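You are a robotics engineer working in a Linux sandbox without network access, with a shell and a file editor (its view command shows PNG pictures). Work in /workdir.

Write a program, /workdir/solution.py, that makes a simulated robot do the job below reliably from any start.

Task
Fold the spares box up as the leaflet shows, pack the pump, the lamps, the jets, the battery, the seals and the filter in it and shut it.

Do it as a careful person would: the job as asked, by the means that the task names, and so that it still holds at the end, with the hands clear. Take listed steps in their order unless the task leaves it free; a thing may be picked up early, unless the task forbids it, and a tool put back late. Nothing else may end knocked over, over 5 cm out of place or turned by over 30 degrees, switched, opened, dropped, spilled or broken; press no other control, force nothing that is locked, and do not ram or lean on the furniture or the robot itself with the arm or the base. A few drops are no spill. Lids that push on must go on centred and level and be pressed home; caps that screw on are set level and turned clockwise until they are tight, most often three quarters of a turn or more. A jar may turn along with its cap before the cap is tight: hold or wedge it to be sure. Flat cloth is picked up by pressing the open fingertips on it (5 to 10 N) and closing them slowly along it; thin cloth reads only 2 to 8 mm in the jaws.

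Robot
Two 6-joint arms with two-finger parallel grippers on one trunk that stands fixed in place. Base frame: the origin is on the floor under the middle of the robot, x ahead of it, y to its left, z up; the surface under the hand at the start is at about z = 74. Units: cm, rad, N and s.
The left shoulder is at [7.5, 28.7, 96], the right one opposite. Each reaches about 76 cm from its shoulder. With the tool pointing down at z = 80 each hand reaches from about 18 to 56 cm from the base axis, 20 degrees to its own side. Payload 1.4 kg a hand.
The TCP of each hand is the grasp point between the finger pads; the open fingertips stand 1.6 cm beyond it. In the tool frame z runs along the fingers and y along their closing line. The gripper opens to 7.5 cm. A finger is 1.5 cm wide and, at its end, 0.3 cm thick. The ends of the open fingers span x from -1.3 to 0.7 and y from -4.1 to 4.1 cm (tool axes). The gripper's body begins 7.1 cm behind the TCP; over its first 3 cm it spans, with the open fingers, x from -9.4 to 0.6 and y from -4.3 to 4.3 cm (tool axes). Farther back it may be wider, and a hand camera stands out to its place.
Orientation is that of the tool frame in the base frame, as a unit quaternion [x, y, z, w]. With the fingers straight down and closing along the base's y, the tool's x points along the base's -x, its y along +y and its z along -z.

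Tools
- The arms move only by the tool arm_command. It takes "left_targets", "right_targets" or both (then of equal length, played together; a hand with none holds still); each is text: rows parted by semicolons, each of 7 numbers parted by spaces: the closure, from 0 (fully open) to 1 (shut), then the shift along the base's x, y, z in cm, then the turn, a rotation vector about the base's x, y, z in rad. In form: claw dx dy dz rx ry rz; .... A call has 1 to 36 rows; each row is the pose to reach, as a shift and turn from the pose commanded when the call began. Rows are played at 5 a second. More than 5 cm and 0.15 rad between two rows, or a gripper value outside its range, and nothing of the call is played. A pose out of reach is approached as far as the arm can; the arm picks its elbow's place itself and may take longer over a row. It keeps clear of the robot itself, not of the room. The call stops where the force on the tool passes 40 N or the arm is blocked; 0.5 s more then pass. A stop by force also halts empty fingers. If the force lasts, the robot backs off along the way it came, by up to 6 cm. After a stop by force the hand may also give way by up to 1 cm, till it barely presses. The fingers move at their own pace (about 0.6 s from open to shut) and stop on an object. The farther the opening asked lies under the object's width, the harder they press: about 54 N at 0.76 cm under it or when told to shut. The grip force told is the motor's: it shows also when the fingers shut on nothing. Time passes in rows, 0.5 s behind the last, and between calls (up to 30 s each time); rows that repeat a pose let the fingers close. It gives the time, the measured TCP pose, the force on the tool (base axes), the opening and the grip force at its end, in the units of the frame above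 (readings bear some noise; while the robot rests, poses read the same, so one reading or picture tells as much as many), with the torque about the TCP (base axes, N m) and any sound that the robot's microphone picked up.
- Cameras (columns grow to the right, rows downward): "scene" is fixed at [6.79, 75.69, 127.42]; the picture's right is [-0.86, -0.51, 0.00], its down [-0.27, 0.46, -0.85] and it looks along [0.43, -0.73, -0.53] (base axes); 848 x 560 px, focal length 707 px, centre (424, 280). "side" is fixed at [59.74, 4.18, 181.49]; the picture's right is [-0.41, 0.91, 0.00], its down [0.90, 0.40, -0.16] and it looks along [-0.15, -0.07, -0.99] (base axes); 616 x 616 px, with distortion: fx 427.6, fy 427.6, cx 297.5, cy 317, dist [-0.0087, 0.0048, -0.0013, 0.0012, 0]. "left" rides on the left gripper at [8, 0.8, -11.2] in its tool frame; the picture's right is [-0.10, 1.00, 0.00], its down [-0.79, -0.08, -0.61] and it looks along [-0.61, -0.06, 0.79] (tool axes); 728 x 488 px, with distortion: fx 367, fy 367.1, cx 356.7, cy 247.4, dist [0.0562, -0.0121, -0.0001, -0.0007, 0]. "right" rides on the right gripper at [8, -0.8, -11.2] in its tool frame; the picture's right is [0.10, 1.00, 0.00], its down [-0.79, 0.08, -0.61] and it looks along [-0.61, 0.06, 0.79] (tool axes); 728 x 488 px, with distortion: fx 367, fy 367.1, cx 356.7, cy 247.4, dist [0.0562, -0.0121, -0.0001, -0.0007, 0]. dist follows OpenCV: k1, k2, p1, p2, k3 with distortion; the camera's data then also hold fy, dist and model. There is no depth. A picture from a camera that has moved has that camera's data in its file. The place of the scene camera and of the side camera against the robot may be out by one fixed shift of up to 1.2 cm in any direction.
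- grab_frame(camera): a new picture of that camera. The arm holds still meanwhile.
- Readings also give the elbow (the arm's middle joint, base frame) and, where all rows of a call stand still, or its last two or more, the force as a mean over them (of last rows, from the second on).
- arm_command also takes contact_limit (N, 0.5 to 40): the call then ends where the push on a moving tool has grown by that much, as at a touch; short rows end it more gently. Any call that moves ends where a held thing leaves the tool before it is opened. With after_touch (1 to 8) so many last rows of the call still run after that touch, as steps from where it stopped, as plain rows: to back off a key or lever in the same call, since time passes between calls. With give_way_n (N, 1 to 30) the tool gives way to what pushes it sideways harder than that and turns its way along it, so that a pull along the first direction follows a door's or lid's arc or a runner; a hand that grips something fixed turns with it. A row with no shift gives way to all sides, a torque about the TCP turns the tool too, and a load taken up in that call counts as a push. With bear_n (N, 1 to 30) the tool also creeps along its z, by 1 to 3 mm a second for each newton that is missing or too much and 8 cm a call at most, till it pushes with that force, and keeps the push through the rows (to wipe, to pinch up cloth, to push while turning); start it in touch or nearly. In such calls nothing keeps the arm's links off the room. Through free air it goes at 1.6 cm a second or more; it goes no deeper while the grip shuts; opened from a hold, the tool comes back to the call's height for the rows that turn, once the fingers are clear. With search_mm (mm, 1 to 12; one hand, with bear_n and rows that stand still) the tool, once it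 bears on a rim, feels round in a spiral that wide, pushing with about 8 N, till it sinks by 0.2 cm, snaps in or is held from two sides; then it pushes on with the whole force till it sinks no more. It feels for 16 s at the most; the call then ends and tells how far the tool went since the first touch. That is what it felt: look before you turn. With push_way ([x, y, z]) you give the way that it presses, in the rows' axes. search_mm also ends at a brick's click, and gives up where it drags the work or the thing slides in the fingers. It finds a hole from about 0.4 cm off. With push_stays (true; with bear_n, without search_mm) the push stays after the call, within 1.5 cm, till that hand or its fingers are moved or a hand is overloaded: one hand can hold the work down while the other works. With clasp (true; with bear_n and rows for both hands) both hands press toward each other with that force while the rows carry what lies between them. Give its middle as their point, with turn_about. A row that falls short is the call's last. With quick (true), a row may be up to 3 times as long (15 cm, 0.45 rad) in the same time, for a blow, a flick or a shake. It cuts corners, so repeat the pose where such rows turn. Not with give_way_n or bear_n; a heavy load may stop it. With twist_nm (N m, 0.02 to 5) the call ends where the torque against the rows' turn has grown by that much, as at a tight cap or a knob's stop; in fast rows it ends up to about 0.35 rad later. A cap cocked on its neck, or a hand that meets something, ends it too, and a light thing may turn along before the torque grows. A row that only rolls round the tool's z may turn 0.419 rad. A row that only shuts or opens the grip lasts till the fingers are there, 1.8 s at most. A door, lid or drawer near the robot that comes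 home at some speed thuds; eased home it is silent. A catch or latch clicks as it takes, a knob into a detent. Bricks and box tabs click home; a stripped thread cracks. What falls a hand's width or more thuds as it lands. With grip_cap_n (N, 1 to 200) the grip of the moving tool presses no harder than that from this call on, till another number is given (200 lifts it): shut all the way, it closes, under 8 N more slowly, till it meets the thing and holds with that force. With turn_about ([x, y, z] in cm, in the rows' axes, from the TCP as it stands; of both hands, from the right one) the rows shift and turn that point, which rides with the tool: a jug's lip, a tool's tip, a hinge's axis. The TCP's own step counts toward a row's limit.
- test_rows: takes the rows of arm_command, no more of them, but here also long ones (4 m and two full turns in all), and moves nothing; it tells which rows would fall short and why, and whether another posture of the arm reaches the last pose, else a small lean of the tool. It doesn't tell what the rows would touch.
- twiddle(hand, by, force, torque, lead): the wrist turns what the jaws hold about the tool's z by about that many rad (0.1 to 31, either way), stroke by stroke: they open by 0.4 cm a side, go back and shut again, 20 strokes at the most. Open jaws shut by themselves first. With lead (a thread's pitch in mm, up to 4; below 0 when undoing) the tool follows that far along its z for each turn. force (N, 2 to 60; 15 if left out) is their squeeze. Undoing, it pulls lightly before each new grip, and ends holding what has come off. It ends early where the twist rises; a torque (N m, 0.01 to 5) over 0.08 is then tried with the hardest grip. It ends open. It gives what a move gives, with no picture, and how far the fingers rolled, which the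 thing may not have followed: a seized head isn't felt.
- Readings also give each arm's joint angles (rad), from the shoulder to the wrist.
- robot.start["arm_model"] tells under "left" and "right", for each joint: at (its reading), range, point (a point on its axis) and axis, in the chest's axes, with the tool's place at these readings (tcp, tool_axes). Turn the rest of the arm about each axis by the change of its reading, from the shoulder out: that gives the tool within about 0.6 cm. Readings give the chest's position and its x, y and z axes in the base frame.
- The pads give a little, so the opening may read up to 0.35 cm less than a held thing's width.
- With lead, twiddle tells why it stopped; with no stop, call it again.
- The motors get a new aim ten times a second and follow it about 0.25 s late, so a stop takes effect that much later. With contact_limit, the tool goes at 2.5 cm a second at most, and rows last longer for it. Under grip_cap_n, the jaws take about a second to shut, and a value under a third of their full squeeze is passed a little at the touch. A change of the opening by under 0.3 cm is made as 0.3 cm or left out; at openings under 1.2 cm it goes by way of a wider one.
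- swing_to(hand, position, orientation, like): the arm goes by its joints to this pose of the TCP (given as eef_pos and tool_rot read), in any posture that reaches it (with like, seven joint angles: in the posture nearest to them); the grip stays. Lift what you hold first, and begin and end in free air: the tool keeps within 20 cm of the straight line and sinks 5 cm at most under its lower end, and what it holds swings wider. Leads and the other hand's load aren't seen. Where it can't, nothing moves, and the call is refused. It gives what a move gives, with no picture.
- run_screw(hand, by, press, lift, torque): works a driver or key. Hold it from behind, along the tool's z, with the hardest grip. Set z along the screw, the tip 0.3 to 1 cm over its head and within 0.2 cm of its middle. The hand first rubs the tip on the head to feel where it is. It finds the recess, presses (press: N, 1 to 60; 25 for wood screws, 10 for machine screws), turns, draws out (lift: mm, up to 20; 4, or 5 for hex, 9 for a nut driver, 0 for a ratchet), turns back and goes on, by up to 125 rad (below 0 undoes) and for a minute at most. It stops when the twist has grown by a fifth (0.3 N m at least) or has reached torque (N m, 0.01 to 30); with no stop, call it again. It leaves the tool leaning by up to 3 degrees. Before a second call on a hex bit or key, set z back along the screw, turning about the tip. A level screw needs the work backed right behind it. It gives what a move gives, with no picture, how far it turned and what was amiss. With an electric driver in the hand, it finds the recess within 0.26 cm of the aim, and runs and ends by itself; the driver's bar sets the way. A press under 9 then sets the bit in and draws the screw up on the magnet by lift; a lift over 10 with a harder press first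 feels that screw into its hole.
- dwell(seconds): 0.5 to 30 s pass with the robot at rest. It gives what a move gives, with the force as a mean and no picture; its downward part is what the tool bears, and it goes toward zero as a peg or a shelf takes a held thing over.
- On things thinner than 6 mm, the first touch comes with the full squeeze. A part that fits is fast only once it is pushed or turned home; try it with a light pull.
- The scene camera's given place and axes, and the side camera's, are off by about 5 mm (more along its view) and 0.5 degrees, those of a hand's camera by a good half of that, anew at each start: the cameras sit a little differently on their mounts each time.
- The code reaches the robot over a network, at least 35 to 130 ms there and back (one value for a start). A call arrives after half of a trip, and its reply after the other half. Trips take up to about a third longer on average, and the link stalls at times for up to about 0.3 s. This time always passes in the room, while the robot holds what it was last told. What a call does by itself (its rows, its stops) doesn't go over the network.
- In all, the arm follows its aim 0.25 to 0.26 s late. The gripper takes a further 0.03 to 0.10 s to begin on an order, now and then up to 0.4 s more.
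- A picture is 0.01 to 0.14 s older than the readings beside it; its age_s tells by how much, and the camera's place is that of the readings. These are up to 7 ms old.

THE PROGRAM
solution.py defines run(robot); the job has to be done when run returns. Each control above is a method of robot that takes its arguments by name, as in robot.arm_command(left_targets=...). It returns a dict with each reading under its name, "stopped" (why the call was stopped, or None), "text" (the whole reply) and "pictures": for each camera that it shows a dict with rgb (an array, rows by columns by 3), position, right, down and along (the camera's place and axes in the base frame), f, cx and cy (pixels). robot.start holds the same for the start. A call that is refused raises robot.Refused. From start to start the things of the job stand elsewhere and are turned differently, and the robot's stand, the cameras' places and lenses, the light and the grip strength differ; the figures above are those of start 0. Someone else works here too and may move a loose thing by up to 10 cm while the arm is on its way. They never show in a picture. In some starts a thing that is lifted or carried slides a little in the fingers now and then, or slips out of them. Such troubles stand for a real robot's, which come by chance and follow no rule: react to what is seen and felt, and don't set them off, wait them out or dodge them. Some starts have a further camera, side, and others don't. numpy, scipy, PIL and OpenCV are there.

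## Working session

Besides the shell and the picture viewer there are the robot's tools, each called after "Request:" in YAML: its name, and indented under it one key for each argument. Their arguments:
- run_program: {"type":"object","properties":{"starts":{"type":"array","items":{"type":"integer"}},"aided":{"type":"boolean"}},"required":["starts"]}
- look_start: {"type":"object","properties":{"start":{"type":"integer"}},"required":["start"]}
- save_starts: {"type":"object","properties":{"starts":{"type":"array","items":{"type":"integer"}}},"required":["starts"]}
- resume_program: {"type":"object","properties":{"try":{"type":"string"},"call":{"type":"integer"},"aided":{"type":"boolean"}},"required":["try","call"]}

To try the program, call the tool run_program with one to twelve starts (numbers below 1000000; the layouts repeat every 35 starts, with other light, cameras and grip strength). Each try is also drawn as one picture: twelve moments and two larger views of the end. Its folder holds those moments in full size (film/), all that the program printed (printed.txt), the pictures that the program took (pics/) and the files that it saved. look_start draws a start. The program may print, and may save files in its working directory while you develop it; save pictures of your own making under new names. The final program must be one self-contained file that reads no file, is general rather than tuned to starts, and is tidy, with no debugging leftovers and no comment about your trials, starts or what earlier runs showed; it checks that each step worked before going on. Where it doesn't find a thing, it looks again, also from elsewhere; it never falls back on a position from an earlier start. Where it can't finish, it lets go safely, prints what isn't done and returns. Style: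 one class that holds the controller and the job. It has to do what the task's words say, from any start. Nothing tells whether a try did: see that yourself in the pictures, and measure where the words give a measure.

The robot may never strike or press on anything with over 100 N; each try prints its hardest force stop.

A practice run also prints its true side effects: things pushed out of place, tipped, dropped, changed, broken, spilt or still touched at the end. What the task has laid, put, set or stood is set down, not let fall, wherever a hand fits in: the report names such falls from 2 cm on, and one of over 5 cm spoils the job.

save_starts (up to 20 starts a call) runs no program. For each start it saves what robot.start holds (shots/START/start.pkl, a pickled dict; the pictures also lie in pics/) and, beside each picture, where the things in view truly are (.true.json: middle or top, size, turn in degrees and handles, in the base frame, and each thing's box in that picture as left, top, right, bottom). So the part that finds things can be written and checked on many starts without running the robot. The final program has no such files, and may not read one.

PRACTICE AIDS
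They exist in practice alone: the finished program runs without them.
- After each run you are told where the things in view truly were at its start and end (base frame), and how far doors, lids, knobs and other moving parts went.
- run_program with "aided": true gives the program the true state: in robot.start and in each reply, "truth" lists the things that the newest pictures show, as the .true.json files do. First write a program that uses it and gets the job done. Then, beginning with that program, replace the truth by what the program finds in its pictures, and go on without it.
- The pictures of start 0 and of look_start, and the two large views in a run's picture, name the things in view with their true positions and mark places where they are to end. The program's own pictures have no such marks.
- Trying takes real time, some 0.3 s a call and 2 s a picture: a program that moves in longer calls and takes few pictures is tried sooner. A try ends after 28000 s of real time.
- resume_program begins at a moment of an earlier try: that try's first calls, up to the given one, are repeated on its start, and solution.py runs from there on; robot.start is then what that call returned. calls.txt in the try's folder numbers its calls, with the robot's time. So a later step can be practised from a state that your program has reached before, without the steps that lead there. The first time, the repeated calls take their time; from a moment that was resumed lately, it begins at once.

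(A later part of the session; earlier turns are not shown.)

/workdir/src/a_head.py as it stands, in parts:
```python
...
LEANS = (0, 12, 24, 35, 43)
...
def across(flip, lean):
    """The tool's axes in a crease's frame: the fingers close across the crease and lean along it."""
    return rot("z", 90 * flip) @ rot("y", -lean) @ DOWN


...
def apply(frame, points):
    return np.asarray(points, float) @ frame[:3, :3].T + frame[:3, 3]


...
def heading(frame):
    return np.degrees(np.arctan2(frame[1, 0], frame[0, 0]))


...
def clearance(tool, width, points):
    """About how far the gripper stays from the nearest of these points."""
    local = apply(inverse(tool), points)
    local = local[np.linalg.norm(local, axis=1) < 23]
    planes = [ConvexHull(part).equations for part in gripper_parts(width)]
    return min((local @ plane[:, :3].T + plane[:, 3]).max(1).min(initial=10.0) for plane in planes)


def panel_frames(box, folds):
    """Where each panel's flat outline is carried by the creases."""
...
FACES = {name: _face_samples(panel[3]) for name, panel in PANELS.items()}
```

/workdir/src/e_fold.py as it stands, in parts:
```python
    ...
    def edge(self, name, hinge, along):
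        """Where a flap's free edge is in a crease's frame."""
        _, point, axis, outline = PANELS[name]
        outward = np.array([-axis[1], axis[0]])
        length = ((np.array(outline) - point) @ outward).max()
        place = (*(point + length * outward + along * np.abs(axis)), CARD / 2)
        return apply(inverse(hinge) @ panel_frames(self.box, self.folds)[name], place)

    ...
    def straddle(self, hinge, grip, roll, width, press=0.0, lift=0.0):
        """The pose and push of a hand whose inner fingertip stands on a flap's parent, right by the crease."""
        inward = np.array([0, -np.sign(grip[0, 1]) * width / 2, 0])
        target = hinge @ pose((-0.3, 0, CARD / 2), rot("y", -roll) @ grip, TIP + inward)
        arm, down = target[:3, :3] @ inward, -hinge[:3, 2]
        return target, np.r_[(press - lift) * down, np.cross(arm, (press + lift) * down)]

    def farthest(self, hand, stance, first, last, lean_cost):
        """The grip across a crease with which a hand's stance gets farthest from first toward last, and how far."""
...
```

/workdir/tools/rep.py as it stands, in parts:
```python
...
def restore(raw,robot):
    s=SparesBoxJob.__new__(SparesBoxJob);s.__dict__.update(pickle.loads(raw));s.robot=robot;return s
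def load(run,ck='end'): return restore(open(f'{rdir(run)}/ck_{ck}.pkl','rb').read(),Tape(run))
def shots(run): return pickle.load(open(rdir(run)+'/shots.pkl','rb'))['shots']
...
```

```bash
cd /workdir; cat tools/rep.py; cat src/b_arm.py
```

```text
"""replay helpers: load(run, ck) -> job ; shot(run, n) -> job ready to repeat the look at call n"""
import sys,os,json,glob,pickle,numpy as np,cv2
from PIL import Image
os.chdir('/workdir/tmp')
np.set_printoptions(precision=2,suppress=True,linewidth=200)
exec(''.join(open(f).read() for f in sorted(glob.glob('/workdir/src/[a-h]_*.py'))))
def rdir(run):
    n,_,st=str(run).partition('.');return glob.glob('/workdir/runs/%03d_start%s'%(int(n),st or '*'))[0]
class Tape:
    class Refused(Exception): pass
    def __init__(s,run,k=0):
        R=rdir(run);n=pickle.load(open(R+'/shots.pkl','rb'))['grabs']
        F=sorted(glob.glob(R+'/pics/*.png'),key=lambda f:int(f.split('/')[-1].split('_')[0]))
        s.files=F[len(F)-n:];s.k=k
        st=int(R.split('start')[-1]);p=f'/workdir/shots/{st}/start.pkl'
        if os.path.exists(p): s.start=pickle.load(open(p,'rb'))
    def grab_frame(s,camera):
        f=s.files[s.k];s.k+=1;assert f.endswith(camera+'.png'),(f,camera)
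        d=json.load(open(f[:-4]+'.json'));d['rgb']=np.array(Image.open(f).convert('RGB'));return {'pictures':{camera:d}}
    def arm_command(s,**k): raise RuntimeError('would move')
def restore(raw,robot):
    s=SparesBoxJob.__new__(SparesBoxJob);s.__dict__.update(pickle.loads(raw));s.robot=robot;return s
def load(run,ck='end'): return restore(open(f'{rdir(run)}/ck_{ck}.pkl','rb').read(),Tape(run))
def shots(run): return pickle.load(open(rdir(run)+'/shots.pkl','rb'))['shots']
def shot(run,n):
    h=[h for h in shots(run) if h['n']==n][0]
    return restore(h['state'],Tape(run,h['grab'])),h
def overlay(s,v,box,folds):
    im=v['rgb'][...,::-1].astype(np.uint8).copy()
    im[v['clear']<0.5]=im[v['clear']<0.5]//2+np.array([60,0,0],np.uint8)
    e=s.outline(v,box,folds)
    if len(e['pixels']):
        st,_=s.edge_strength(v,e,2);st=st.max(1)
        for p,f,k in zip(e['pixels'],e['free'],st):
            cv2.circle(im,(int(round(p[0])),int(round(p[1]))),2 if v['camera'] in HANDS else 1,((0,255,0) if k>0.2 else (0,0,255)) if f else ((255,255,0) if k>0.13 else (255,0,255)),-1)
    return im
def side_by_side(ims,name='m'):
    h=max(i.shape[0] for i in ims)
    cv2.imwrite(f'/workdir/tmp/{name}.png',np.hstack([cv2.copyMakeBorder(i,0,h-i.shape[0],0,0,0) for i in ims]))
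if __name__=='__main__':
    s,h=shot(sys.argv[1],int(sys.argv[2]));kind,hand,*unsure=h['call']
    s.drift[hand]=np.eye(4);views=[s.view(c) for c in (hand,'scene')]
    s.working=tuple(unsure);f=s.track(views);print(unsure,f['share'],f['hits'],f['box'][:2,3],heading(f['box']),'true',h.get('true box',np.eye(4))[:2,3])
    print({k:(round(s.folds[k]),round(v),h.get('true',{}).get(k)) for k,v in f['folds'].items() if abs(v)>3 or k in unsure})
    side_by_side([overlay(s,v,f['box'],f['folds']) for v in views])


class SparesBoxJob:
    """The controller of both arms, their cameras, and the job."""

    def __init__(self, robot):
        self.robot = robot
        self.reading = robot.start
        self.fixed = [name for name in ("scene", "side") if name in robot.start["pictures"]]
        self.mirror = 1
        self.model_arms()
        self.command = {hand: self.chain[hand]["tool"] for hand in HANDS}
        self.closure = {hand: 1 - self.width(hand) / OPENING for hand in HANDS}
        self.push = {hand: np.zeros(6) for hand in HANDS}
        self.arm_error = {hand: np.zeros(9) for hand in HANDS}
        self.lens_error = {name: np.eye(4) for name in (*HANDS, *self.fixed)}
        self.drift = {hand: np.eye(4) for hand in HANDS}
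        self.box = np.eye(4)
        self.folds = dict.fromkeys(CREASES, 0.0)
        self.working = self.locked = ()
        self.watcher = None
        self.table = None
        self.cartons = {}
        self.clicks = 0

    # ---------------------------------------------------------------- the robot, and its mirror image

    def mirrored(self, frame):
        flip = np.diag([1, self.mirror, 1, 1.0])
        return flip @ frame @ flip

    def limb(self, name):
        """The robot's own name for a hand or a camera."""
        return name if self.mirror > 0 else OTHER.get(name, name)

    def swap_sides(self):
        """Go on in the mirror image of the room, in which the lid lies to the left."""
        self.mirror = -1
        self.model_arms()
        self.command = {hand: self.mirrored(self.command[self.limb(hand)]) for hand in HANDS}
        self.closure = {hand: self.closure[self.limb(hand)] for hand in HANDS}
        self.box = self.mirrored(self.box) @ pose(rotation=rot("z", 180))

    def model_arms(self):
        start, flip = self.robot.start, np.array([1, self.mirror, 1])
        chest = pose(start["chest position"], rotation_of(start["chest axes"]))
        self.chain, self.mount = {}, {}
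        for hand in HANDS:
            model = start["arm_model"][self.limb(hand)]
            axes = np.array(model["axis"])[JOINTS] @ chest[:3, :3].T * flip * self.mirror
            self.chain[hand] = {
                "at": np.array(model["at"])[JOINTS],
                "range": np.array(model["range"])[JOINTS],
                "points": apply(chest, np.array(model["point"])[JOINTS]) * flip,
                "axes": axes / np.linalg.norm(axes, axis=1)[:, None],
                "tool": self.mirrored(chest @ pose(model["tcp"], rotation_of(model["tool_axes"]))),
                "sense": 1 if self.limb(hand) == "right" else -1,
            }
            self.mount[hand] = inverse(self.chain[hand]["tool"]) @ self.camera_pose(start["pictures"][self.limb(hand)])

    def joints(self, hand):
        return np.array(self.reading[self.limb(hand) + "_joint angles"])[JOINTS]

    def width(self, hand):
        return self.reading[self.limb(hand) + "_width"]

    def take(self, reading):
        self.reading = reading
        self.clicks += reading["text"].count("click")

    def rest(self, seconds):
        self.take(self.robot.dwell(seconds=seconds))

    # ---------------------------------------------------------------- kinematics

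    def forward(self, hand, joints):
        """The tool's pose, and a point and the axis of each joint."""
        chain, frame, points, axes = self.chain[hand], np.eye(4), [], []
        for point, axis, angle in zip(chain["points"], chain["axes"], joints - chain["at"]):
            points.append(apply(frame, point))
            axes.append(frame[:3, :3] @ axis)
            frame = frame @ pose(point, spin(axis * angle), point)
        return frame @ chain["tool"], np.array(points), np.array(axes)

    def solve(self, hand, target, joints, error=0.0, limits=None):
        """Joint angles that come nearest to a pose, and by how much they miss it."""
        weights, (low, high) = np.array([1, 1, 1, 20, 20, 20.0]), limits or self.chain[hand]["range"].T
        for _ in range(40):
            tool, points, axes = self.forward(hand, joints + error)
            miss = gap(target, tool) * weights
            if np.linalg.norm(miss) < 2e-3:
                break
            slope = np.vstack([np.cross(axes, tool[:3, 3] - points).T, axes.T]) * weights[:, None]
            for _ in range(3):
                step = np.linalg.solve(slope.T @ slope + 0.5 * np.eye(6), slope.T @ miss)
                barred = ((joints <= low) & (step < 0)) | ((joints >= high) & (step > 0))
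                if not barred.any():
                    break
                slope *= ~barred
            before = joints
            joints = np.clip(joints + step / max(1.0, abs(step).max() / 0.3), low, high)
            if abs(joints - before).max() < 1e-4:
                break
        return joints, np.linalg.norm(miss)

    def joint_error(self, hand, joints, error=None):
        """How far the links stand from the motors' readings: a fixed offset and a sag under their weight."""
        error = self.arm_error[hand] if error is None else error
        tool, points, axes = self.forward(hand, joints)
        masses = np.array([points[2], points[3], apply(tool, (-4, 0, -12))])
        result = error[:6].copy()
        for k in (1, 2, 3):
            result[k] += error[5 + k] * np.cross(masses[k - 1:] - points[k], (0, 0, -0.01)).sum(0) @ axes[k]
        return result

    def real(self, hand, joints=None):
        """Where the tool truly is at these readings."""
        joints = self.joints(hand) if joints is None else joints
        return self.drift[hand] @ self.forward(hand, joints + self.joint_error(hand, joints))[0]

    def aim(self, hand):
        """Where the tool would truly be if it kept to its command."""
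        joints = commanded = self.solve(hand, self.command[hand], self.joints(hand))[0]
        for _ in range(4):
            joints = commanded - self.lean(hand, joints, self.push[hand])
        return self.real(hand, joints)

    def lean(self, hand, joints, force):
        """How far the joints give way under a force that the fingertips exert."""
        tool, points, axes = self.forward(hand, joints)
        return ((np.cross(apply(tool, TIP) - points, force[:3]) + force[3:]) * axes).sum(1) / STIFFNESS

    def bearable(self, hand, joints, force):
        """As much of a force as the arm can exert before it trails its command so far that it counts as blocked."""
        trail = gap(self.forward(hand, joints + self.lean(hand, joints, force))[0], self.forward(hand, joints)[0])
        return force / max(1.0, np.linalg.norm(trail[:3]) / 9.0)

    def motor_angles(self, hand, target, joints, spare=0.01):
        """Readings that bring the tool truly nearest to target, with spare left to each joint's ends, and their miss."""
        low, high = self.chain[hand]["range"].T
        limits = np.maximum(low + spare, (-9, -9, 0.36 + 3 * spare, -9, -9, -9)), high - spare
        for _ in range(2):
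            joints, miss = self.solve(hand, inverse(self.drift[hand]) @ target, joints, self.joint_error(hand, joints), limits)
            if miss > 6:
                break
        return joints, miss

    def posture(self, hand, target, spare=0.01):
        return self.motor_angles(hand, target, np.array([0.3 * self.chain[hand]["sense"], 0.7, 1.4, 0.8, 1.57, 0.0]), spare)

    def reaches(self, hand, target, room=0.6):
        """Whether the arm can take up a pose, clear of the chest and with so much room under the lumps that stand for the gripper."""
        body = apply(target, BODY)
        if ((body[:, 0] < 17.8) & (abs(body[:, 1]) < 42) & (body[:, 2] > 81) & (body[:, 2] < 94)).any():
            return False
        return apply(target, HOUSING)[:, 2].min() > TABLE + room and self.posture(hand, target, 0.045)[1] < 0.05

    def bearing(self, hand, point):
        """The direction in which an arm reaches out to a point."""
        x, y = (np.asarray(point) - self.chain[hand]["points"][0])[:2]
        return np.degrees(np.arctan2(y, x))

    def above(self, hand, target, rise):
        """The pose so much higher, leaning, turned or drawn in as far as the arm's reach asks."""
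        tip = apply(target, TIP) + (0, 0, rise)
        outward = rot("z", self.bearing(hand, tip))[:, 0]
        for turn in (0, 8, -8):
            for lean in (0, 4, 8, 12, 17, 23, 30, 40, -8, -16):
                for back in (0, 0.2 * rise):
                    rotation = spin(np.radians(lean) * np.cross(outward, (0, 0, 1))) @ rot("z", turn) @ target[:3, :3]
                    if self.reaches(hand, pose(tip - back * outward, rotation, TIP)):
                        return pose(tip - back * outward, rotation, TIP)
        raise Unfinished(f"the {hand} hand can't get above {np.round(target[:3, 3])}")

    # ---------------------------------------------------------------- motion

    def rows(self, hand, path, step, elbow_pace=np.inf):
        """Commands and closures along a path of true poses.

        A number in the path sets the closure. A pose may be paired with a force that the fingertips
        are to exert there: the soft joints are then aimed that much beyond it. In one row the elbow
        turns by no more than elbow_pace times its bend: a nearly straight arm sways when it is hurried."""
        here, closure, push = self.aim(hand), self.closure[hand], self.push[hand]
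        joints = self.solve(hand, self.command[hand], self.joints(hand))[0]
        joints = joints - self.lean(hand, joints, push)
        rows, command = [], self.command[hand]
        for entry in path:
            if np.isscalar(entry):
                closure = entry
                continue
            target, force = (entry[0], np.r_[entry[1], 0, 0, 0][:6]) if isinstance(entry, tuple) else (entry, np.zeros(6))
            change = np.linalg.norm((force - push) / (1, 1, 1, 24, 24, 24))
            way = self.way(hand, here, joints, target, step, change)
            elbow = np.maximum([angles[2] for angles in (joints, *way)], 0.4)
            for k, joints in enumerate(way, 1):
                exerted = self.bearable(hand, joints, push + k / len(way) * (force - push))
                last, command = command, self.forward(hand, joints + self.lean(hand, joints, exerted))[0]
                lengths = np.linalg.norm(gap(command, last).reshape(2, 3), axis=1) / (4.9, 0.148)
                count = 1 + int(max(*lengths, abs(np.log(elbow[k] / elbow[k - 1])) / elbow_pace))
                rows += [(blend(last, command, part / count), closure, exerted) for part in range(1, count + 1)]
            here, push = target, force
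        if not rows or np.isscalar(path[-1]):
            rows += [(command, closure, push)] * 2
        return rows

    def way(self, hand, here, joints, target, step, change):
        """Joint angles row by row: along the straight line where the arm can follow it, else by the joints."""
        def shares(shift, turn):
            count = int(np.ceil(max(1, (shift + 0.25 * change) / step, turn / min(0.125, 0.06 * step) + change / 4)))
            return np.arange(1, count + 1) / count

        straight = [joints]
        for share in shares(*np.linalg.norm(gap(target, here).reshape(2, 3), axis=1)):
            step_angles, miss = self.motor_angles(hand, blend(here, target, share), straight[-1])
            straight.append(step_angles)
            if miss > 1.0:
                break
        else:
            return straight[1:]
        goal, miss = self.posture(hand, target)
        if miss > 4.0:
            raise Unfinished(f"the {hand} hand can't reach {np.round(target[:3, 3])}")
        poses = [self.forward(hand, joints + share * (goal - joints))[0] for share in np.linspace(0, 1, 11)]
        pace = 10 * np.max([np.linalg.norm(gap(a, b).reshape(2, 3), axis=1) for a, b in zip(poses, poses[1:])], 0)
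        return [joints + share * (goal - joints) for share in shares(*pace)]

    def play(self, rows, **options):
        """Play rows of one hand or both; tells whether they were stopped."""
        length = max(map(len, rows.values()))
        rows = {hand: part + part[-1:] * (length - len(part)) for hand, part in rows.items()}
        for first in range(0, length, 36):
            texts = {}
            for hand, part in rows.items():
                start = self.mirrored(self.command[hand])
                texts[self.limb(hand) + "_targets"] = ";".join(
                    " ".join(f"{value:.4f}" for value in (np.clip(closure, 0, 1), *gap(self.mirrored(target), start)))
                    for target, closure, _ in part[first:first + 36])
            self.take(self.robot.arm_command(**texts, **options))
            self.watcher = None
            for hand, part in rows.items():
                self.command[hand], self.closure[hand], self.push[hand] = part[first:first + 36][-1]
            for hand in HANDS:
                if self.reading["stopped"] or self.limb(hand) + " hand out of reach" in self.reading["text"]:
                    self.command[hand], self.push[hand] = self.forward(hand, self.joints(hand))[0], np.zeros(6)
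            if self.reading["stopped"]:
                return True
        return False

    def take_stock(self, hand):
        """In free air the tool comes to rest at its command, unless a stop has changed that unnoticed."""
        def astray():
            return np.linalg.norm(gap(self.command[hand], self.forward(hand, self.joints(hand))[0]) * (1, 1, 1, 15, 15, 15))

        if astray() > 0.6:
            self.rest(1)
        if astray() > 0.9:
            self.command[hand] = self.forward(hand, self.joints(hand))[0]

    def move(self, hand, *path, step=3.5, **options):
        return self.play({hand: self.rows(hand, path, step, 0.11)}, **options)

    def move_both(self, paths, step=3.5, **options):
        return self.play({hand: self.rows(hand, path, step) for hand, path in paths.items()}, **options)

    def obstacles(self, but=None):
        """Points on the box and on the cartons."""
        points = [apply(frame, FACES[name]) for name, frame in panel_frames(self.box, self.folds).items()]
        return np.vstack(points + [apply(carton["pose"], block(carton["size"], 0.8))
                                   for name, carton in self.cartons.items() if name != but])

    def travel(self, hand, target, closure, *then, lowest=8.0):
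        """Go to target over the top of everything on the way; fingers that are to open let go first."""
        if self.closure[hand] == 1 > closure:
            self.release(hand, self.aim(hand))
        here = self.aim(hand)
        if np.linalg.norm(gap(here, target) * (1, 1, 0, 6, 6, 6)) < 3:
            return self.move(hand, closure, target, *then)
        start, end, points = apply(here, TIP), apply(target, TIP), self.obstacles()
        way = (end - start)[:2]
        share = np.clip((points - start)[:, :2] @ way / (way @ way + 1e-6), 0, 1)
        near = np.linalg.norm((points - start)[:, :2] - share[:, None] * way, axis=1) < 13
        level = max(TABLE + lowest, points[near, 2].max(initial=0) + 3.0)
        out, over = ([self.above(hand, place, level - tip[2])] * 2 if tip[2] < level - 0.5 else []
                     for place, tip in ((here, start), (target, end)))
        unload = [here] if self.push[hand].any() else []
        return self.move(hand, *unload, *out, closure, *over, target, *then)

    def home(self, hand):
        return pose((30, 30 if hand == "left" else -30, TABLE + 26), DOWN)

    def park(self, hand):
        if np.linalg.norm(gap(self.aim(hand), self.home(hand))[:3]) > 3:
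            self.travel(hand, self.home(hand), 0, lowest=12)
            self.take_stock(hand)

    def settle(self, hand, target, tolerance=0.15, axes=(1, 1, 1)):
        """Make up for the joints' friction until the fingertips are at target."""
        for _ in range(3):
            miss = (apply(target, TIP) - apply(self.real(hand), TIP)) * axes
            if np.linalg.norm(miss) < tolerance or np.linalg.norm(miss) > 1.5:
                break
            self.move(hand, shifted(self.aim(hand), miss))

    def lower(self, hand, target, height):
        """Come to rest right over target, then go straight down to it."""
        over = self.above(hand, target, height)
        self.settle(hand, over, axes=(1, 1, 0))
        return self.move(hand, shifted(target, gap(self.aim(hand), over)[:3] * (1, 1, 0)), step=1.2)
```

```bash
cd /workdir; cat src/a_head.py
```

```text
"""Fold the spares box as its leaflet shows, pack the six cartons in it and shut it.

Lengths are in cm, angles in degrees unless they are joint angles, poses are 4 x 4 matrices.
The box frame has its origin on the table under the middle of the box's floor, X across the
blank and Y toward the lid. Where the lid lies to the robot's right, the program works in the
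mirror image of the room, so "left" always names the hand on the lid's side.
"""
from functools import partial

import cv2
import numpy as np
from scipy.ndimage import gaussian_filter, map_coordinates
from scipy.optimize import least_squares
from scipy.spatial import ConvexHull
from scipy.spatial.transform import Rotation

HANDS = ("left", "right")
OTHER = {"left": "right", "right": "left"}
JOINTS = [0, 1, 3, 4, 5, 6]
STIFFNESS = np.array([8000, 8000, 8000, 1000, 1000, 1000.0])  # N cm / rad
TABLE = 74.0
TABLE_LENGTH = 120.0
CARD = 0.3
OPENING = 7.5
DOWN = np.diag([-1.0, 1.0, -1.0])
TIP = np.array([0.0, 0.0, 1.5])
SET = 0.63  # the share of a fold, beyond its first 8 degrees, that a crease keeps
SETTING = 5.0  # seconds for which a fold is held
LEANS = (0, 12, 24, 35, 43)
FRONT_GRIP = 3.2  # X of the right hand on the front wall, which leaves room for the left hand beside it
# work: how far the middle of the box should stand from the table's front edge, its least and greatest x, its heading
STATIONS = {
    "far side": (3, 39.0, 40.0, -5),
    "near side": (13, 39.5, 47.0, -5),
    "front": (8, 40.2, 43.0, -5),
    "back ear": (8, 38.0, 41.5, -5),
    "far wing": (6, 39.0, 41.0, -5),
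    "near wing": (10.5, 39.5, 45.0, -5),
    "near wing's swing": (10, 43.0, 45.0, 20),
    "lid": (8, 39.0, 42.0, -5),
}
# the shapes in which a box is sought that has moved while one of these creases was worked
GUESSES = {
    "front": [{"front": 10, "top": 0, "inner": 0}, {"front": 88, "top": 88, "inner": 88}],
    "back": [{"back": 0, "lid": 0}, {"back": 45, "lid": 22}, {"back": 88, "lid": 88}],
}
# name: size, the logarithms of its red and blue over its green (None for white), its X and its heading in the box
CARTONS = {
    "pump": ((5.0, 3.6, 2.0), None, -4.9, 0),
    "lamps": ((5.6, 4.0, 1.7), (0.87, -0.36), 1.2, 90),
    "jets": ((5.2, 2.6, 1.8), (-0.35, 0.47), 6.1, 90),
    "battery": ((7.0, 2.2, 2.0), (0.22, 0.63), -5.2, 90),
    "seals": ((4.4, 3.4, 1.7), (-0.62, -0.48), 0.5, 90),
    "filter": ((4.6, 2.4, 2.1), (0.2, -1.2), 5.8, 90),
}


def _symmetric(half):
    return half + [(-x, y) for x, y in reversed(half)]


def _blank():
    """name: (parent, a point of the crease, the crease's axis, the flat outline)"""
    panels = {
        "floor": (None, (0, 0), (1, 0), _symmetric([(10.15, -8.15), (10.15, 8.15)])),
        "front": ("floor", (0, -8.15), (-1, 0), _symmetric([(10.3, -13.47), (10.3, -8.15)])),
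        "top": ("front", (0, -13.47), (-1, 0), _symmetric([(9.9, -14.15), (9.9, -13.47)])),
        "inner": ("top", (0, -14.15), (-1, 0), _symmetric([(9.66, -19.15), (9.88, -14.15)])),
        "back": ("floor", (0, 8.15), (1, 0), _symmetric([(10.15, 8.15), (10.15, 13.46)])),
        "lid": ("back", (0, 13.46), (1, 0), _symmetric([(9.75, 13.46), (9.75, 28.76)])),
        "flap": ("lid", (0, 28.76), (1, 0), _symmetric([(9.24, 28.76), (8.1, 33.2)])),
    }
    ear = [(10.47, 7.83), (15.27, 7.83), (15.27, 11.85), (14.27, 13.72), (10.47, 13.72)]
    wing = [(9.75, 14.1), (10.6, 14.2), (11.5, 14.75), (12.45, 16.0), (13.45, 17.55),
            (14.2, 19.0), (14.2, 26.5), (9.75, 28.2)]
    side = [(10.15, -7.83), (15.45, -7.83), (15.45, 7.83), (10.15, 7.83)]
    for s in (1, -1):
        panels["side", s] = ("floor", (s * 10.15, 0), (0, -s), [(s * x, y) for x, y in side])
        panels["wing", s] = ("lid", (s * 9.75, 0), (0, -s), [(s * x, y) for x, y in wing])
        for name, e in (("front ear", -1), ("back ear", 1)):
            panels[name, s] = (("side", s), (0, e * 7.83), (e, 0), [(s * x, e * y) for x, y in ear])
    return panels


PANELS = _blank()
CREASES = [name for name in PANELS if name != "floor"]


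def _lineage(name):
    return [] if name == "floor" else [name] + _lineage(PANELS[name][0])


CARRIES = np.array([[crease in _lineage(name) for crease in CREASES] for name in PANELS])


class Unfinished(Exception):
    """A step could not be done."""


def unit(v):
    return np.asarray(v, float) / np.linalg.norm(v)


def spin(vector):
    """The rotation matrix of a rotation vector in rad."""
    angle = np.linalg.norm(vector)
    if angle < 1e-12:
        return np.eye(3)
    x, y, z = np.asarray(vector) / angle
    k = np.array([[0, -z, y], [z, 0, -x], [-y, x, 0]])
    return np.eye(3) + np.sin(angle) * k + (1 - np.cos(angle)) * k @ k


def rot(axis, degrees):
    return spin(np.eye(3)["xyz".index(axis)] * np.radians(degrees))


def across(flip, lean):
    """The tool's axes in a crease's frame: the fingers close across the crease and lean along it."""
    return rot("z", 90 * flip) @ rot("y", -lean) @ DOWN


def rotation_of(axes):
    """The nearest rotation to three given axes."""
    return Rotation.from_matrix(np.array(axes, float).T).as_matrix()


def turn_of(matrix):
    return Rotation.from_matrix(matrix[:3, :3]).as_rotvec()


def pose(position=(0, 0, 0), rotation=np.eye(3), point=(0, 0, 0)):
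    """The pose with this rotation that puts its own point at position."""
    result = np.eye(4)
    result[:3, :3] = rotation
    result[:3, 3] = np.asarray(position, float) - rotation @ np.asarray(point, float)
    return result


def about(centre, step):
    """A shift step[:3] and a turn step[3:] about centre."""
    return pose(centre + np.asarray(step[:3]), spin(step[3:]), centre)


def apply(frame, points):
    return np.asarray(points, float) @ frame[:3, :3].T + frame[:3, 3]


def inverse(frame):
    return pose((0, 0, 0), frame[:3, :3].T, frame[:3, 3])


def gap(a, b):
    """The shift and turn that lead from pose b to pose a."""
    return np.r_[a[:3, 3] - b[:3, 3], turn_of(a[:3, :3] @ b[:3, :3].T)]


def shifted(frame, shift):
    return pose(shift) @ frame


def blend(a, b, share):
    step = gap(b, a) * share
    return pose(a[:3, 3] + step[:3], spin(step[3:]) @ a[:3, :3])


def wrap(degrees, period=360.0):
    return (degrees + period / 2) % period - period / 2


def heading(frame):
    return np.degrees(np.arctan2(frame[1, 0], frame[0, 0]))


def cuboid(xs, ys, zs):
    return np.stack(np.meshgrid(xs, ys, zs, indexing="ij"), -1).reshape(-1, 3).astype(float)


def block(size, step=None):
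    """The corners of a carton that stands on its origin, or points on and in it that lie a step apart."""
    return cuboid(*(np.linspace(0, s, 2 + int(s / step) if step else 2) for s in size)) - (size[0] / 2, size[1] / 2, 0)


def table_grid(xs, ys, z):
    return cuboid(xs, ys, (z,)).reshape(len(xs), len(ys), 3)


def gripper_parts(width):
    """Convex lumps of the gripper in the tool frame."""
    parts = [cuboid((-9.5, 0.7), (-4.4, 4.4), (-7.9, -5.6)), cuboid((-7.3, -1.5), (-2.9, 2.9), (-20, -7.9))]
    for s in (1, -1):
        def slab(x, thick, z):
            return cuboid((x, 0.65), (s * width / 2, s * (width / 2 + thick)), (z,))
        parts.append(np.vstack([slab(-0.8, 0.3, 1.6), slab(-3.4, 0.85, -1.0)]))
        parts.append(np.vstack([slab(-3.4, 0.85, -1.0), slab(-6.3, 1.8, -3.5)]))
        parts.append(np.vstack([slab(-6.3, 1.8, -3.5), slab(-9.6, 2.5, -4.8), slab(-9.6, 2.5, -6.0)]))
    return parts + [cuboid((-2, 9.5), (-1.6, 1.6), (-12.7, -9.7))]


def filled(part):
    """Points on and in a convex lump."""
    return np.unique(np.vstack([part[:, None] + share * (part - part[:, None]) for share in (0.25, 0.5)]).reshape(-1, 3), axis=0)


BODY = np.vstack([filled(part) for part in gripper_parts(OPENING)])
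HOUSING = np.vstack([gripper_parts(OPENING)[k] for k in (0, 1, -1)])


def clearance(tool, width, points):
    """About how far the gripper stays from the nearest of these points."""
    local = apply(inverse(tool), points)
    local = local[np.linalg.norm(local, axis=1) < 23]
    planes = [ConvexHull(part).equations for part in gripper_parts(width)]
    return min((local @ plane[:, :3].T + plane[:, 3]).max(1).min(initial=10.0) for plane in planes)


def panel_frames(box, folds):
    """Where each panel's flat outline is carried by the creases."""
    frames = {}
    for name, (parent, point, axis, _) in PANELS.items():
        if parent is None:
            frames[name] = box
        else:
            turn = np.radians(folds[name]) * np.array([*axis, 0.0])
            frames[name] = frames[parent] @ about(np.array([*point, CARD / 2]), np.r_[0, 0, 0, turn])
    return frames


def within(outline, points, margin=0.0):
    """Which points lie in a convex outline that is grown by margin."""
    corners = np.asarray(outline, float)
    along = np.roll(corners, -1, 0) - corners
    normals = np.c_[along[:, 1], -along[:, 0]] / np.linalg.norm(along, axis=1)[:, None]
    normals *= np.sign(((corners - corners.mean(0)) * normals).sum(1))[:, None]
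    return (points[..., :2] @ normals.T - (corners * normals).sum(1) < margin).all(-1)


def project(view, points):
    x, y, z = np.moveaxis(apply(inverse(view["pose"]), points), -1, 0)
    z = np.maximum(z, 0.05)
    x, y = x / z, y / z
    k1, k2, p1, p2, k3 = view["dist"]
    r2 = np.minimum(x * x + y * y, 3.0)
    gain = 1 + r2 * (k1 + r2 * (k2 + r2 * k3))
    x, y = (x * gain + 2 * p1 * x * y + p2 * (r2 + 2 * x * x),
            y * gain + 2 * p2 * x * y + p1 * (r2 + 2 * y * y))
    return np.stack([view["fx"] * x + view["cx"], view["fy"] * y + view["cy"]], -1)


def sample(image, pixels, outside=0.0):
    return map_coordinates(image, [pixels[..., 1], pixels[..., 0]], order=1, cval=outside)


def peak(scores, offsets):
    """The place and height of each row's maximum, between the samples."""
    rows = np.arange(len(scores))
    best = np.clip(scores.argmax(1), 1, scores.shape[1] - 2)
    a, b, c = scores[rows, best - 1], scores[rows, best], scores[rows, best + 1]
    share = np.clip(0.5 * (a - c) / np.minimum(a - 2 * b + c, -1e-6), -1, 1)
    return offsets[best] + share * (offsets[1] - offsets[0]), b


def _edge_samples():
    """Points along the panels' borders: panel, place, outward normal, the crease that lies there."""
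    rows = []
    for index, (name, (_, _, _, outline)) in enumerate(PANELS.items()):
        corners = np.array(outline, float)
        for a, b in zip(corners, np.roll(corners, -1, 0)):
            length = np.linalg.norm(b - a)
            if length < 1.0:
                continue
            normal = unit([b[1] - a[1], a[0] - b[0]])
            normal *= np.sign(normal @ (a - corners.mean(0)))
            crease = -1
            for k, other in enumerate(CREASES):
                parent, point, axis, _ = PANELS[other]
                off = [abs((c[0] - point[0]) * axis[1] - (c[1] - point[1]) * axis[0]) for c in (a, b)]
                if name in (other, parent) and max(off) < 0.05:
                    crease = k
            for share in np.linspace(0.35 / length, 1 - 0.35 / length, max(2, int(length / 0.6))):
                place = a + share * (b - a)
                tab = name == "inner" and normal[1] < -0.9
                if tab and min(abs(abs(place[0]) - 3.95), abs(abs(place[0]) - 7.25)) < 0.4:
                    continue
                place[1] -= 0.28 * (tab and 4 < abs(place[0]) < 7.2)
                rows.append([index, *place, *normal, crease])
    for x in np.r_[np.arange(4.2, 7.1, 0.4), -np.arange(4.2, 7.1, 0.4)]:
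        rows += [[0, x, -7.68, 0, 1, -2], [0, x, -7.22, 0, -1, -2]]
    return np.array(rows)


def _face_samples(outline):
    low, high = np.min(outline, 0), np.max(outline, 0)
    points = cuboid(*(np.linspace(a, b, 2 + int(b - a)) for a, b in zip(low, high)), (CARD / 2,))
    return points[within(outline, points, 0.2)]


EDGES = _edge_samples()
FACES = {name: _face_samples(panel[3]) for name, panel in PANELS.items()}
```

```bash
cd /workdir; cat > tmp/w1.py <<'E'
import sys; sys.path.insert(0,'/workdir/tools')
from rep import *
# history of true wing angles over all complete runs
import glob
for R in sorted(glob.glob('/workdir/runs/*_start*')):
    n=int(R.split('/')[-1][:3])
    if n<96 or not os.path.exists(R+'/shots.pkl'): continue
    S=pickle.load(open(R+'/shots.pkl','rb'))['shots']
    out=[];last={}
    for h in S:
        t=h.get('true')
        if not t: continue
        st=pickle.loads(h['state'])
        if st['done']<9: continue
        for k,nm in ((('wing',1),'W+'),(('wing',-1),'W-')):
            if k in t:
                if k in last and last[k]>80 and abs(t[k]-last[k])>2.5 and st['done']>=10+(k[1]<0): out.append(f"{nm}:{last[k]:.0f}>{t[k]:.0f}@{h['n']}s{st['done']}")
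                last[k]=t[k]
    print(R.split('/')[-1],*out,'| end',{k[1]:round(v) for k,v in last.items()})
E
python3 tmp/w1.py; sed -n '494,508p' runs/110_start30/calls.txt | cut -c1-200
```

```text
096_start0 | end {1: 88, -1: 88}
096_start11 | end {1: 89, -1: 89}
096_start13 | end {1: 88, -1: 90}
096_start20 | end {1: 89, -1: 88}
096_start22 W+:85>88@773s20 | end {1: 88, -1: 88}
096_start3 | end {1: 88, -1: 89}
096_start4 | end {1: 88, -1: 88}
096_start8 | end {}
097_start8 | end {}
098_start11 | end {1: 88, -1: 88}
098_start13 | end {1: 90, -1: 90}
098_start15 | end {1: 88, -1: 88}
098_start21 | end {}
098_start26 | end {1: 88, -1: 88}
098_start31 | end {}
098_start34 W+:89>87@469s11 | end {1: 88, -1: 88}
098_start8 | end {1: 88, -1: 88}
099_start8 | end {1: 88, -1: 88}
100_start8 | end {-1: 88, 1: 88}
101_start21 | end {}
102_start14 W+:88>108@727s20 W+:108>88@741s20 W+:88>74@764s20 W-:90>84@812s20 W-:84>90@851s20 W-:90>93@926s20 W-:93>89@961s20 | end {1: -12, -1: 89}
102_start15 | end {1: 88, -1: 88}
102_start2 | end {1: 88, -1: 88}
102_start21 | end {1: 88, -1: 88}
102_start31 | end {1: 88, -1: 88}
102_start32 W+:89>86@627s11 W+:85>88@917s20 | end {1: 88, -1: 88}
102_start5 | end {1: 88, -1: 88}
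102_start6 | end {1: 88, -1: 88}
102_start7 | end {1: 89, -1: 88}
102_start9 | end {1: 88, -1: 88}
103_start14 | end {}
104_start14 | end {1: 88, -1: 89}
105_start14 W+:88>84@733s20 W-:89>84@733s20 W+:84>90@771s20 W-:84>90@771s20 | end {1: 88, -1: 89}
106_start14 W+:88>85@737s20 W-:89>86@737s20 | end {1: 85, -1: 86}
107_start14 | end {1: 88, -1: 89}
108_start14 | end {1: 88, -1: 89}
109_start14 | end {1: 88, -1: 89}
110_start12 | end {1: 88, -1: 88}
110_start17 | end {1: 88, -1: 88}
110_start19 | end {1: 89, -1: 88}
110_start24 | end {1: 88, -1: 88}
110_start25 | end {1: 88, -1: 88}
110_start27 | end {1: 88, -1: 88}
110_start28 | end {1: 89, -1: 88}
110_start29 | end {1: 88, -1: 88}
110_start30 W+:90>77@506s11 | end {1: 76, -1: 89}
110_start33 | end {1: 89, -1: 88}
494 946.3 s grab_frame
495 946.7 s grab_frame
496 948.3 s arm_command
497 949.3 s arm_command
498 950.2 s arm_command
499 951.2 s arm_command
500 953.3 s arm_command
501 954.9 s arm_command
502 956.0 s arm_command
503 957.5 s dwell
504 961.7 s arm_command
505 964.9 s dwell
506 968.7 s arm_command
507 969.1 s grab_frame
508 969.4 s grab_frame
```

```bash
cd /workdir; cat > tmp/w2.py <<'E'
import sys; sys.path.insert(0,'/workdir/tools')
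from rep import *
import glob
for R in sorted(glob.glob('/workdir/runs/*_start*')):
    n=int(R.split('/')[-1][:3])
    if n<96 or not os.path.exists(R+'/shots.pkl'): continue
    S=pickle.load(open(R+'/shots.pkl','rb'))['shots']
    out=[]
    for h in S:
        st=pickle.loads(h['state'])
        if st['done']!=11 or h['call'][:2]!=('look','left') or st['folds']['flap']>28+18 or len(out)>0: continue
        s=restore(h['state'],None)
        if not hasattr(s,'locked'): s.locked=()
        s.folds['flap']=0
        hinge=s.hinge('flap',0);edge=s.edge('flap',hinge,0)
        _,grip,roll=s.farthest('left',lambda grip,roll:s.straddle(hinge,grip,roll,edge[0])[0],-3.3,46,0.6)
        which=[(f,l) for f in(1,-1) for l in LEANS if np.allclose(across(f,l),grip)][0]
        F=panel_frames(s.box,s.folds)
        cl={k:[round(clearance(s.straddle(hinge,grip,r,edge[0])[0],edge[0],apply(F['wing',k],FACES['wing',k])),1) for r in (0,15,30,roll)] for k in(1,-1)}
        out.append((s.box[:2,3].round(1),round(heading(s.box)),which,roll,cl))
    print(R.split('/')[-1],*out)
E
python3 tmp/w2.py | sed 's/np.float64//g; s/np.int64//g;s/array//'
```

```text
096_start0 (([39.5, -0.4]), -4, (-1, 0), (46.0), {1: [(1.9), (1.1), (0.1), (0.1)], -1: [(7.0), (5.6), (4.4), (3.0)]})
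096_start11 (([39.3, -0.5]), -4, (-1, 0), (46.0), {1: [(2.0), (1.2), (0.4), (0.3)], -1: [(6.9), (5.5), (4.4), (2.9)]})
096_start13 (([40.3,  0. ]), -7, (-1, 0), (46.0), {1: [(1.9), (1.1), (0.2), (0.2)], -1: [(6.9), (5.5), (4.4), (2.9)]})
096_start20 (([41. , -0.6]), -4, (-1, 0), (46.0), {1: [(1.9), (1.1), (0.1), (0.1)], -1: [(6.9), (5.5), (4.4), (2.9)]})
096_start22 (([41. , -1.1]), -5, (-1, 0), (46.0), {1: [(2.0), (1.2), (0.4), (0.4)], -1: [(6.9), (5.5), (4.4), (2.9)]})
096_start3 (([38.9,  0.1]), -5, (-1, 0), (46.0), {1: [(2.0), (1.2), (0.3), (0.3)], -1: [(6.9), (5.5), (4.4), (2.9)]})
096_start4 (([39.5, -1.1]), -5, (-1, 0), (46.0), {1: [(2.0), (1.2), (0.3), (0.3)], -1: [(6.9), (5.5), (4.4), (2.9)]})
096_start8
097_start8
098_start11 (([39.2, -0.3]), -4, (-1, 0), (46.0), {1: [(2.0), (1.2), (0.4), (0.3)], -1: [(6.9), (5.5), (4.4), (2.9)]})
098_start13 (([40.1, -0.4]), -6, (-1, 0), (46.0), {1: [(1.9), (1.0), (0.1), (0.0)], -1: [(6.9), (5.5), (4.4), (2.9)]})
098_start15 (([39.7, -0.7]), -4, (-1, 0), (46.0), {1: [(2.0), (1.1), (0.3), (0.2)], -1: [(6.9), (5.5), (4.4), (2.9)]})
098_start21
098_start26 (([41.4, -0.5]), -5, (-1, 0), (46.0), {1: [(2.0), (1.2), (0.3), (0.3)], -1: [(6.9), (5.5), (4.4), (2.9)]})
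098_start31
098_start34 (([40.1, -0.3]), -4, (-1, 0), (46.0), {1: [(2.0), (1.1), (0.3), (0.2)], -1: [(6.9), (5.5), (4.4), (2.9)]})
098_start8 (([39.2, -0. ]), -4, (-1, 0), (46.0), {1: [(2.0), (1.2), (0.4), (0.3)], -1: [(6.9), (5.5), (4.4), (2.9)]})
099_start8
100_start8
101_start21
102_start14 (([39.2, -0.6]), -4, (-1, 0), (46.0), {1: [(2.0), (1.1), (0.3), (0.3)], -1: [(6.9), (5.5), (4.4), (2.9)]})
102_start15 (([39.5, -0.5]), -5, (-1, 0), (46.0), {1: [(1.9), (1.1), (0.2), (0.2)], -1: [(6.9), (5.5), (4.4), (2.9)]})
102_start2 (([39.5,  0.1]), -4, (-1, 0), (46.0), {1: [(2.0), (1.2), (0.3), (0.3)], -1: [(6.9), (5.5), (4.4), (2.9)]})
102_start21 (([40.8, -0.4]), -4, (-1, 0), (46.0), {1: [(2.0), (1.2), (0.4), (0.3)], -1: [(6.8), (6.1), (4.7), (3.4)]})
102_start31 (([39.5, -0.1]), -5, (-1, 0), (46.0), {1: [(1.9), (1.1), (0.1), (0.1)], -1: [(6.9), (5.5), (4.4), (2.9)]})
102_start32 (([40.5, -0.5]), -4, (-1, 0), (46.0), {1: [(1.9), (1.1), (0.2), (0.2)], -1: [(7.0), (5.6), (4.4), (3.0)]})
102_start5 (([39.5, -0.8]), -4, (-1, 0), (46.0), {1: [(2.0), (1.1), (0.3), (0.3)], -1: [(6.9), (5.5), (4.4), (2.9)]})
102_start6 (([39.4, -0.2]), -4, (-1, 0), (46.0), {1: [(2.0), (1.1), (0.3), (0.3)], -1: [(6.9), (5.5), (4.4), (2.9)]})
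102_start7 (([39.4, -0.6]), -4, (-1, 0), (46.0), {1: [(1.9), (1.1), (0.2), (0.2)], -1: [(6.9), (5.5), (4.4), (2.9)]})
102_start9 (([39.4, -0.6]), -4, (-1, 0), (46.0), {1: [(1.9), (1.1), (0.2), (0.2)], -1: [(6.9), (5.5), (4.4), (2.9)]})
103_start14
104_start14
105_start14
106_start14
107_start14
108_start14
109_start14
110_start12 (([40.5, -0.4]), -4, (-1, 0), (46.0), {1: [(2.0), (1.1), (0.3), (0.3)], -1: [(6.9), (5.5), (4.4), (2.9)]})
110_start17 (([39.3, -0.4]), -5, (-1, 0), (46.0), {1: [(2.0), (1.2), (0.3), (0.3)], -1: [(6.9), (5.5), (4.4), (2.9)]})
110_start19 (([39.7,  0.1]), -6, (-1, 0), (46.0), {1: [(1.9), (1.1), (0.2), (0.2)], -1: [(6.9), (5.5), (4.4), (2.9)]})
110_start24 (([39.3, -0.5]), -4, (-1, 0), (46.0), {1: [(1.9), (1.1), (0.2), (0.2)], -1: [(6.9), (5.5), (4.4), (2.9)]})
110_start25 (([39. , -0.2]), -5, (-1, 0), (46.0), {1: [(2.0), (1.2), (0.4), (0.3)], -1: [(6.9), (5.5), (4.4), (2.9)]})
110_start27 (([39.6, -0.5]), -5, (-1, 0), (46.0), {1: [(2.0), (1.2), (0.4), (0.3)], -1: [(7.0), (5.6), (4.4), (3.0)]})
110_start28 (([39.1, -0. ]), -5, (-1, 0), (46.0), {1: [(1.9), (1.1), (0.2), (0.2)], -1: [(6.9), (5.5), (4.4), (2.9)]})
110_start29 (([39.3, -0.2]), -5, (-1, 0), (46.0), {1: [(2.0), (1.2), (0.3), (0.3)], -1: [(6.9), (5.5), (4.4), (2.9)]})
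110_start30 (([39. , -0.4]), -4, (-1, 0), (46.0), {1: [(1.9), (1.1), (0.2), (0.2)], -1: [(6.9), (5.5), (4.4), (2.9)]})
110_start33 (([39.4, -0.6]), -4, (-1, 0), (46.0), {1: [(2.0), (1.2), (0.3), (0.3)], -1: [(6.9), (5.5), (4.4), (2.9)]})
```

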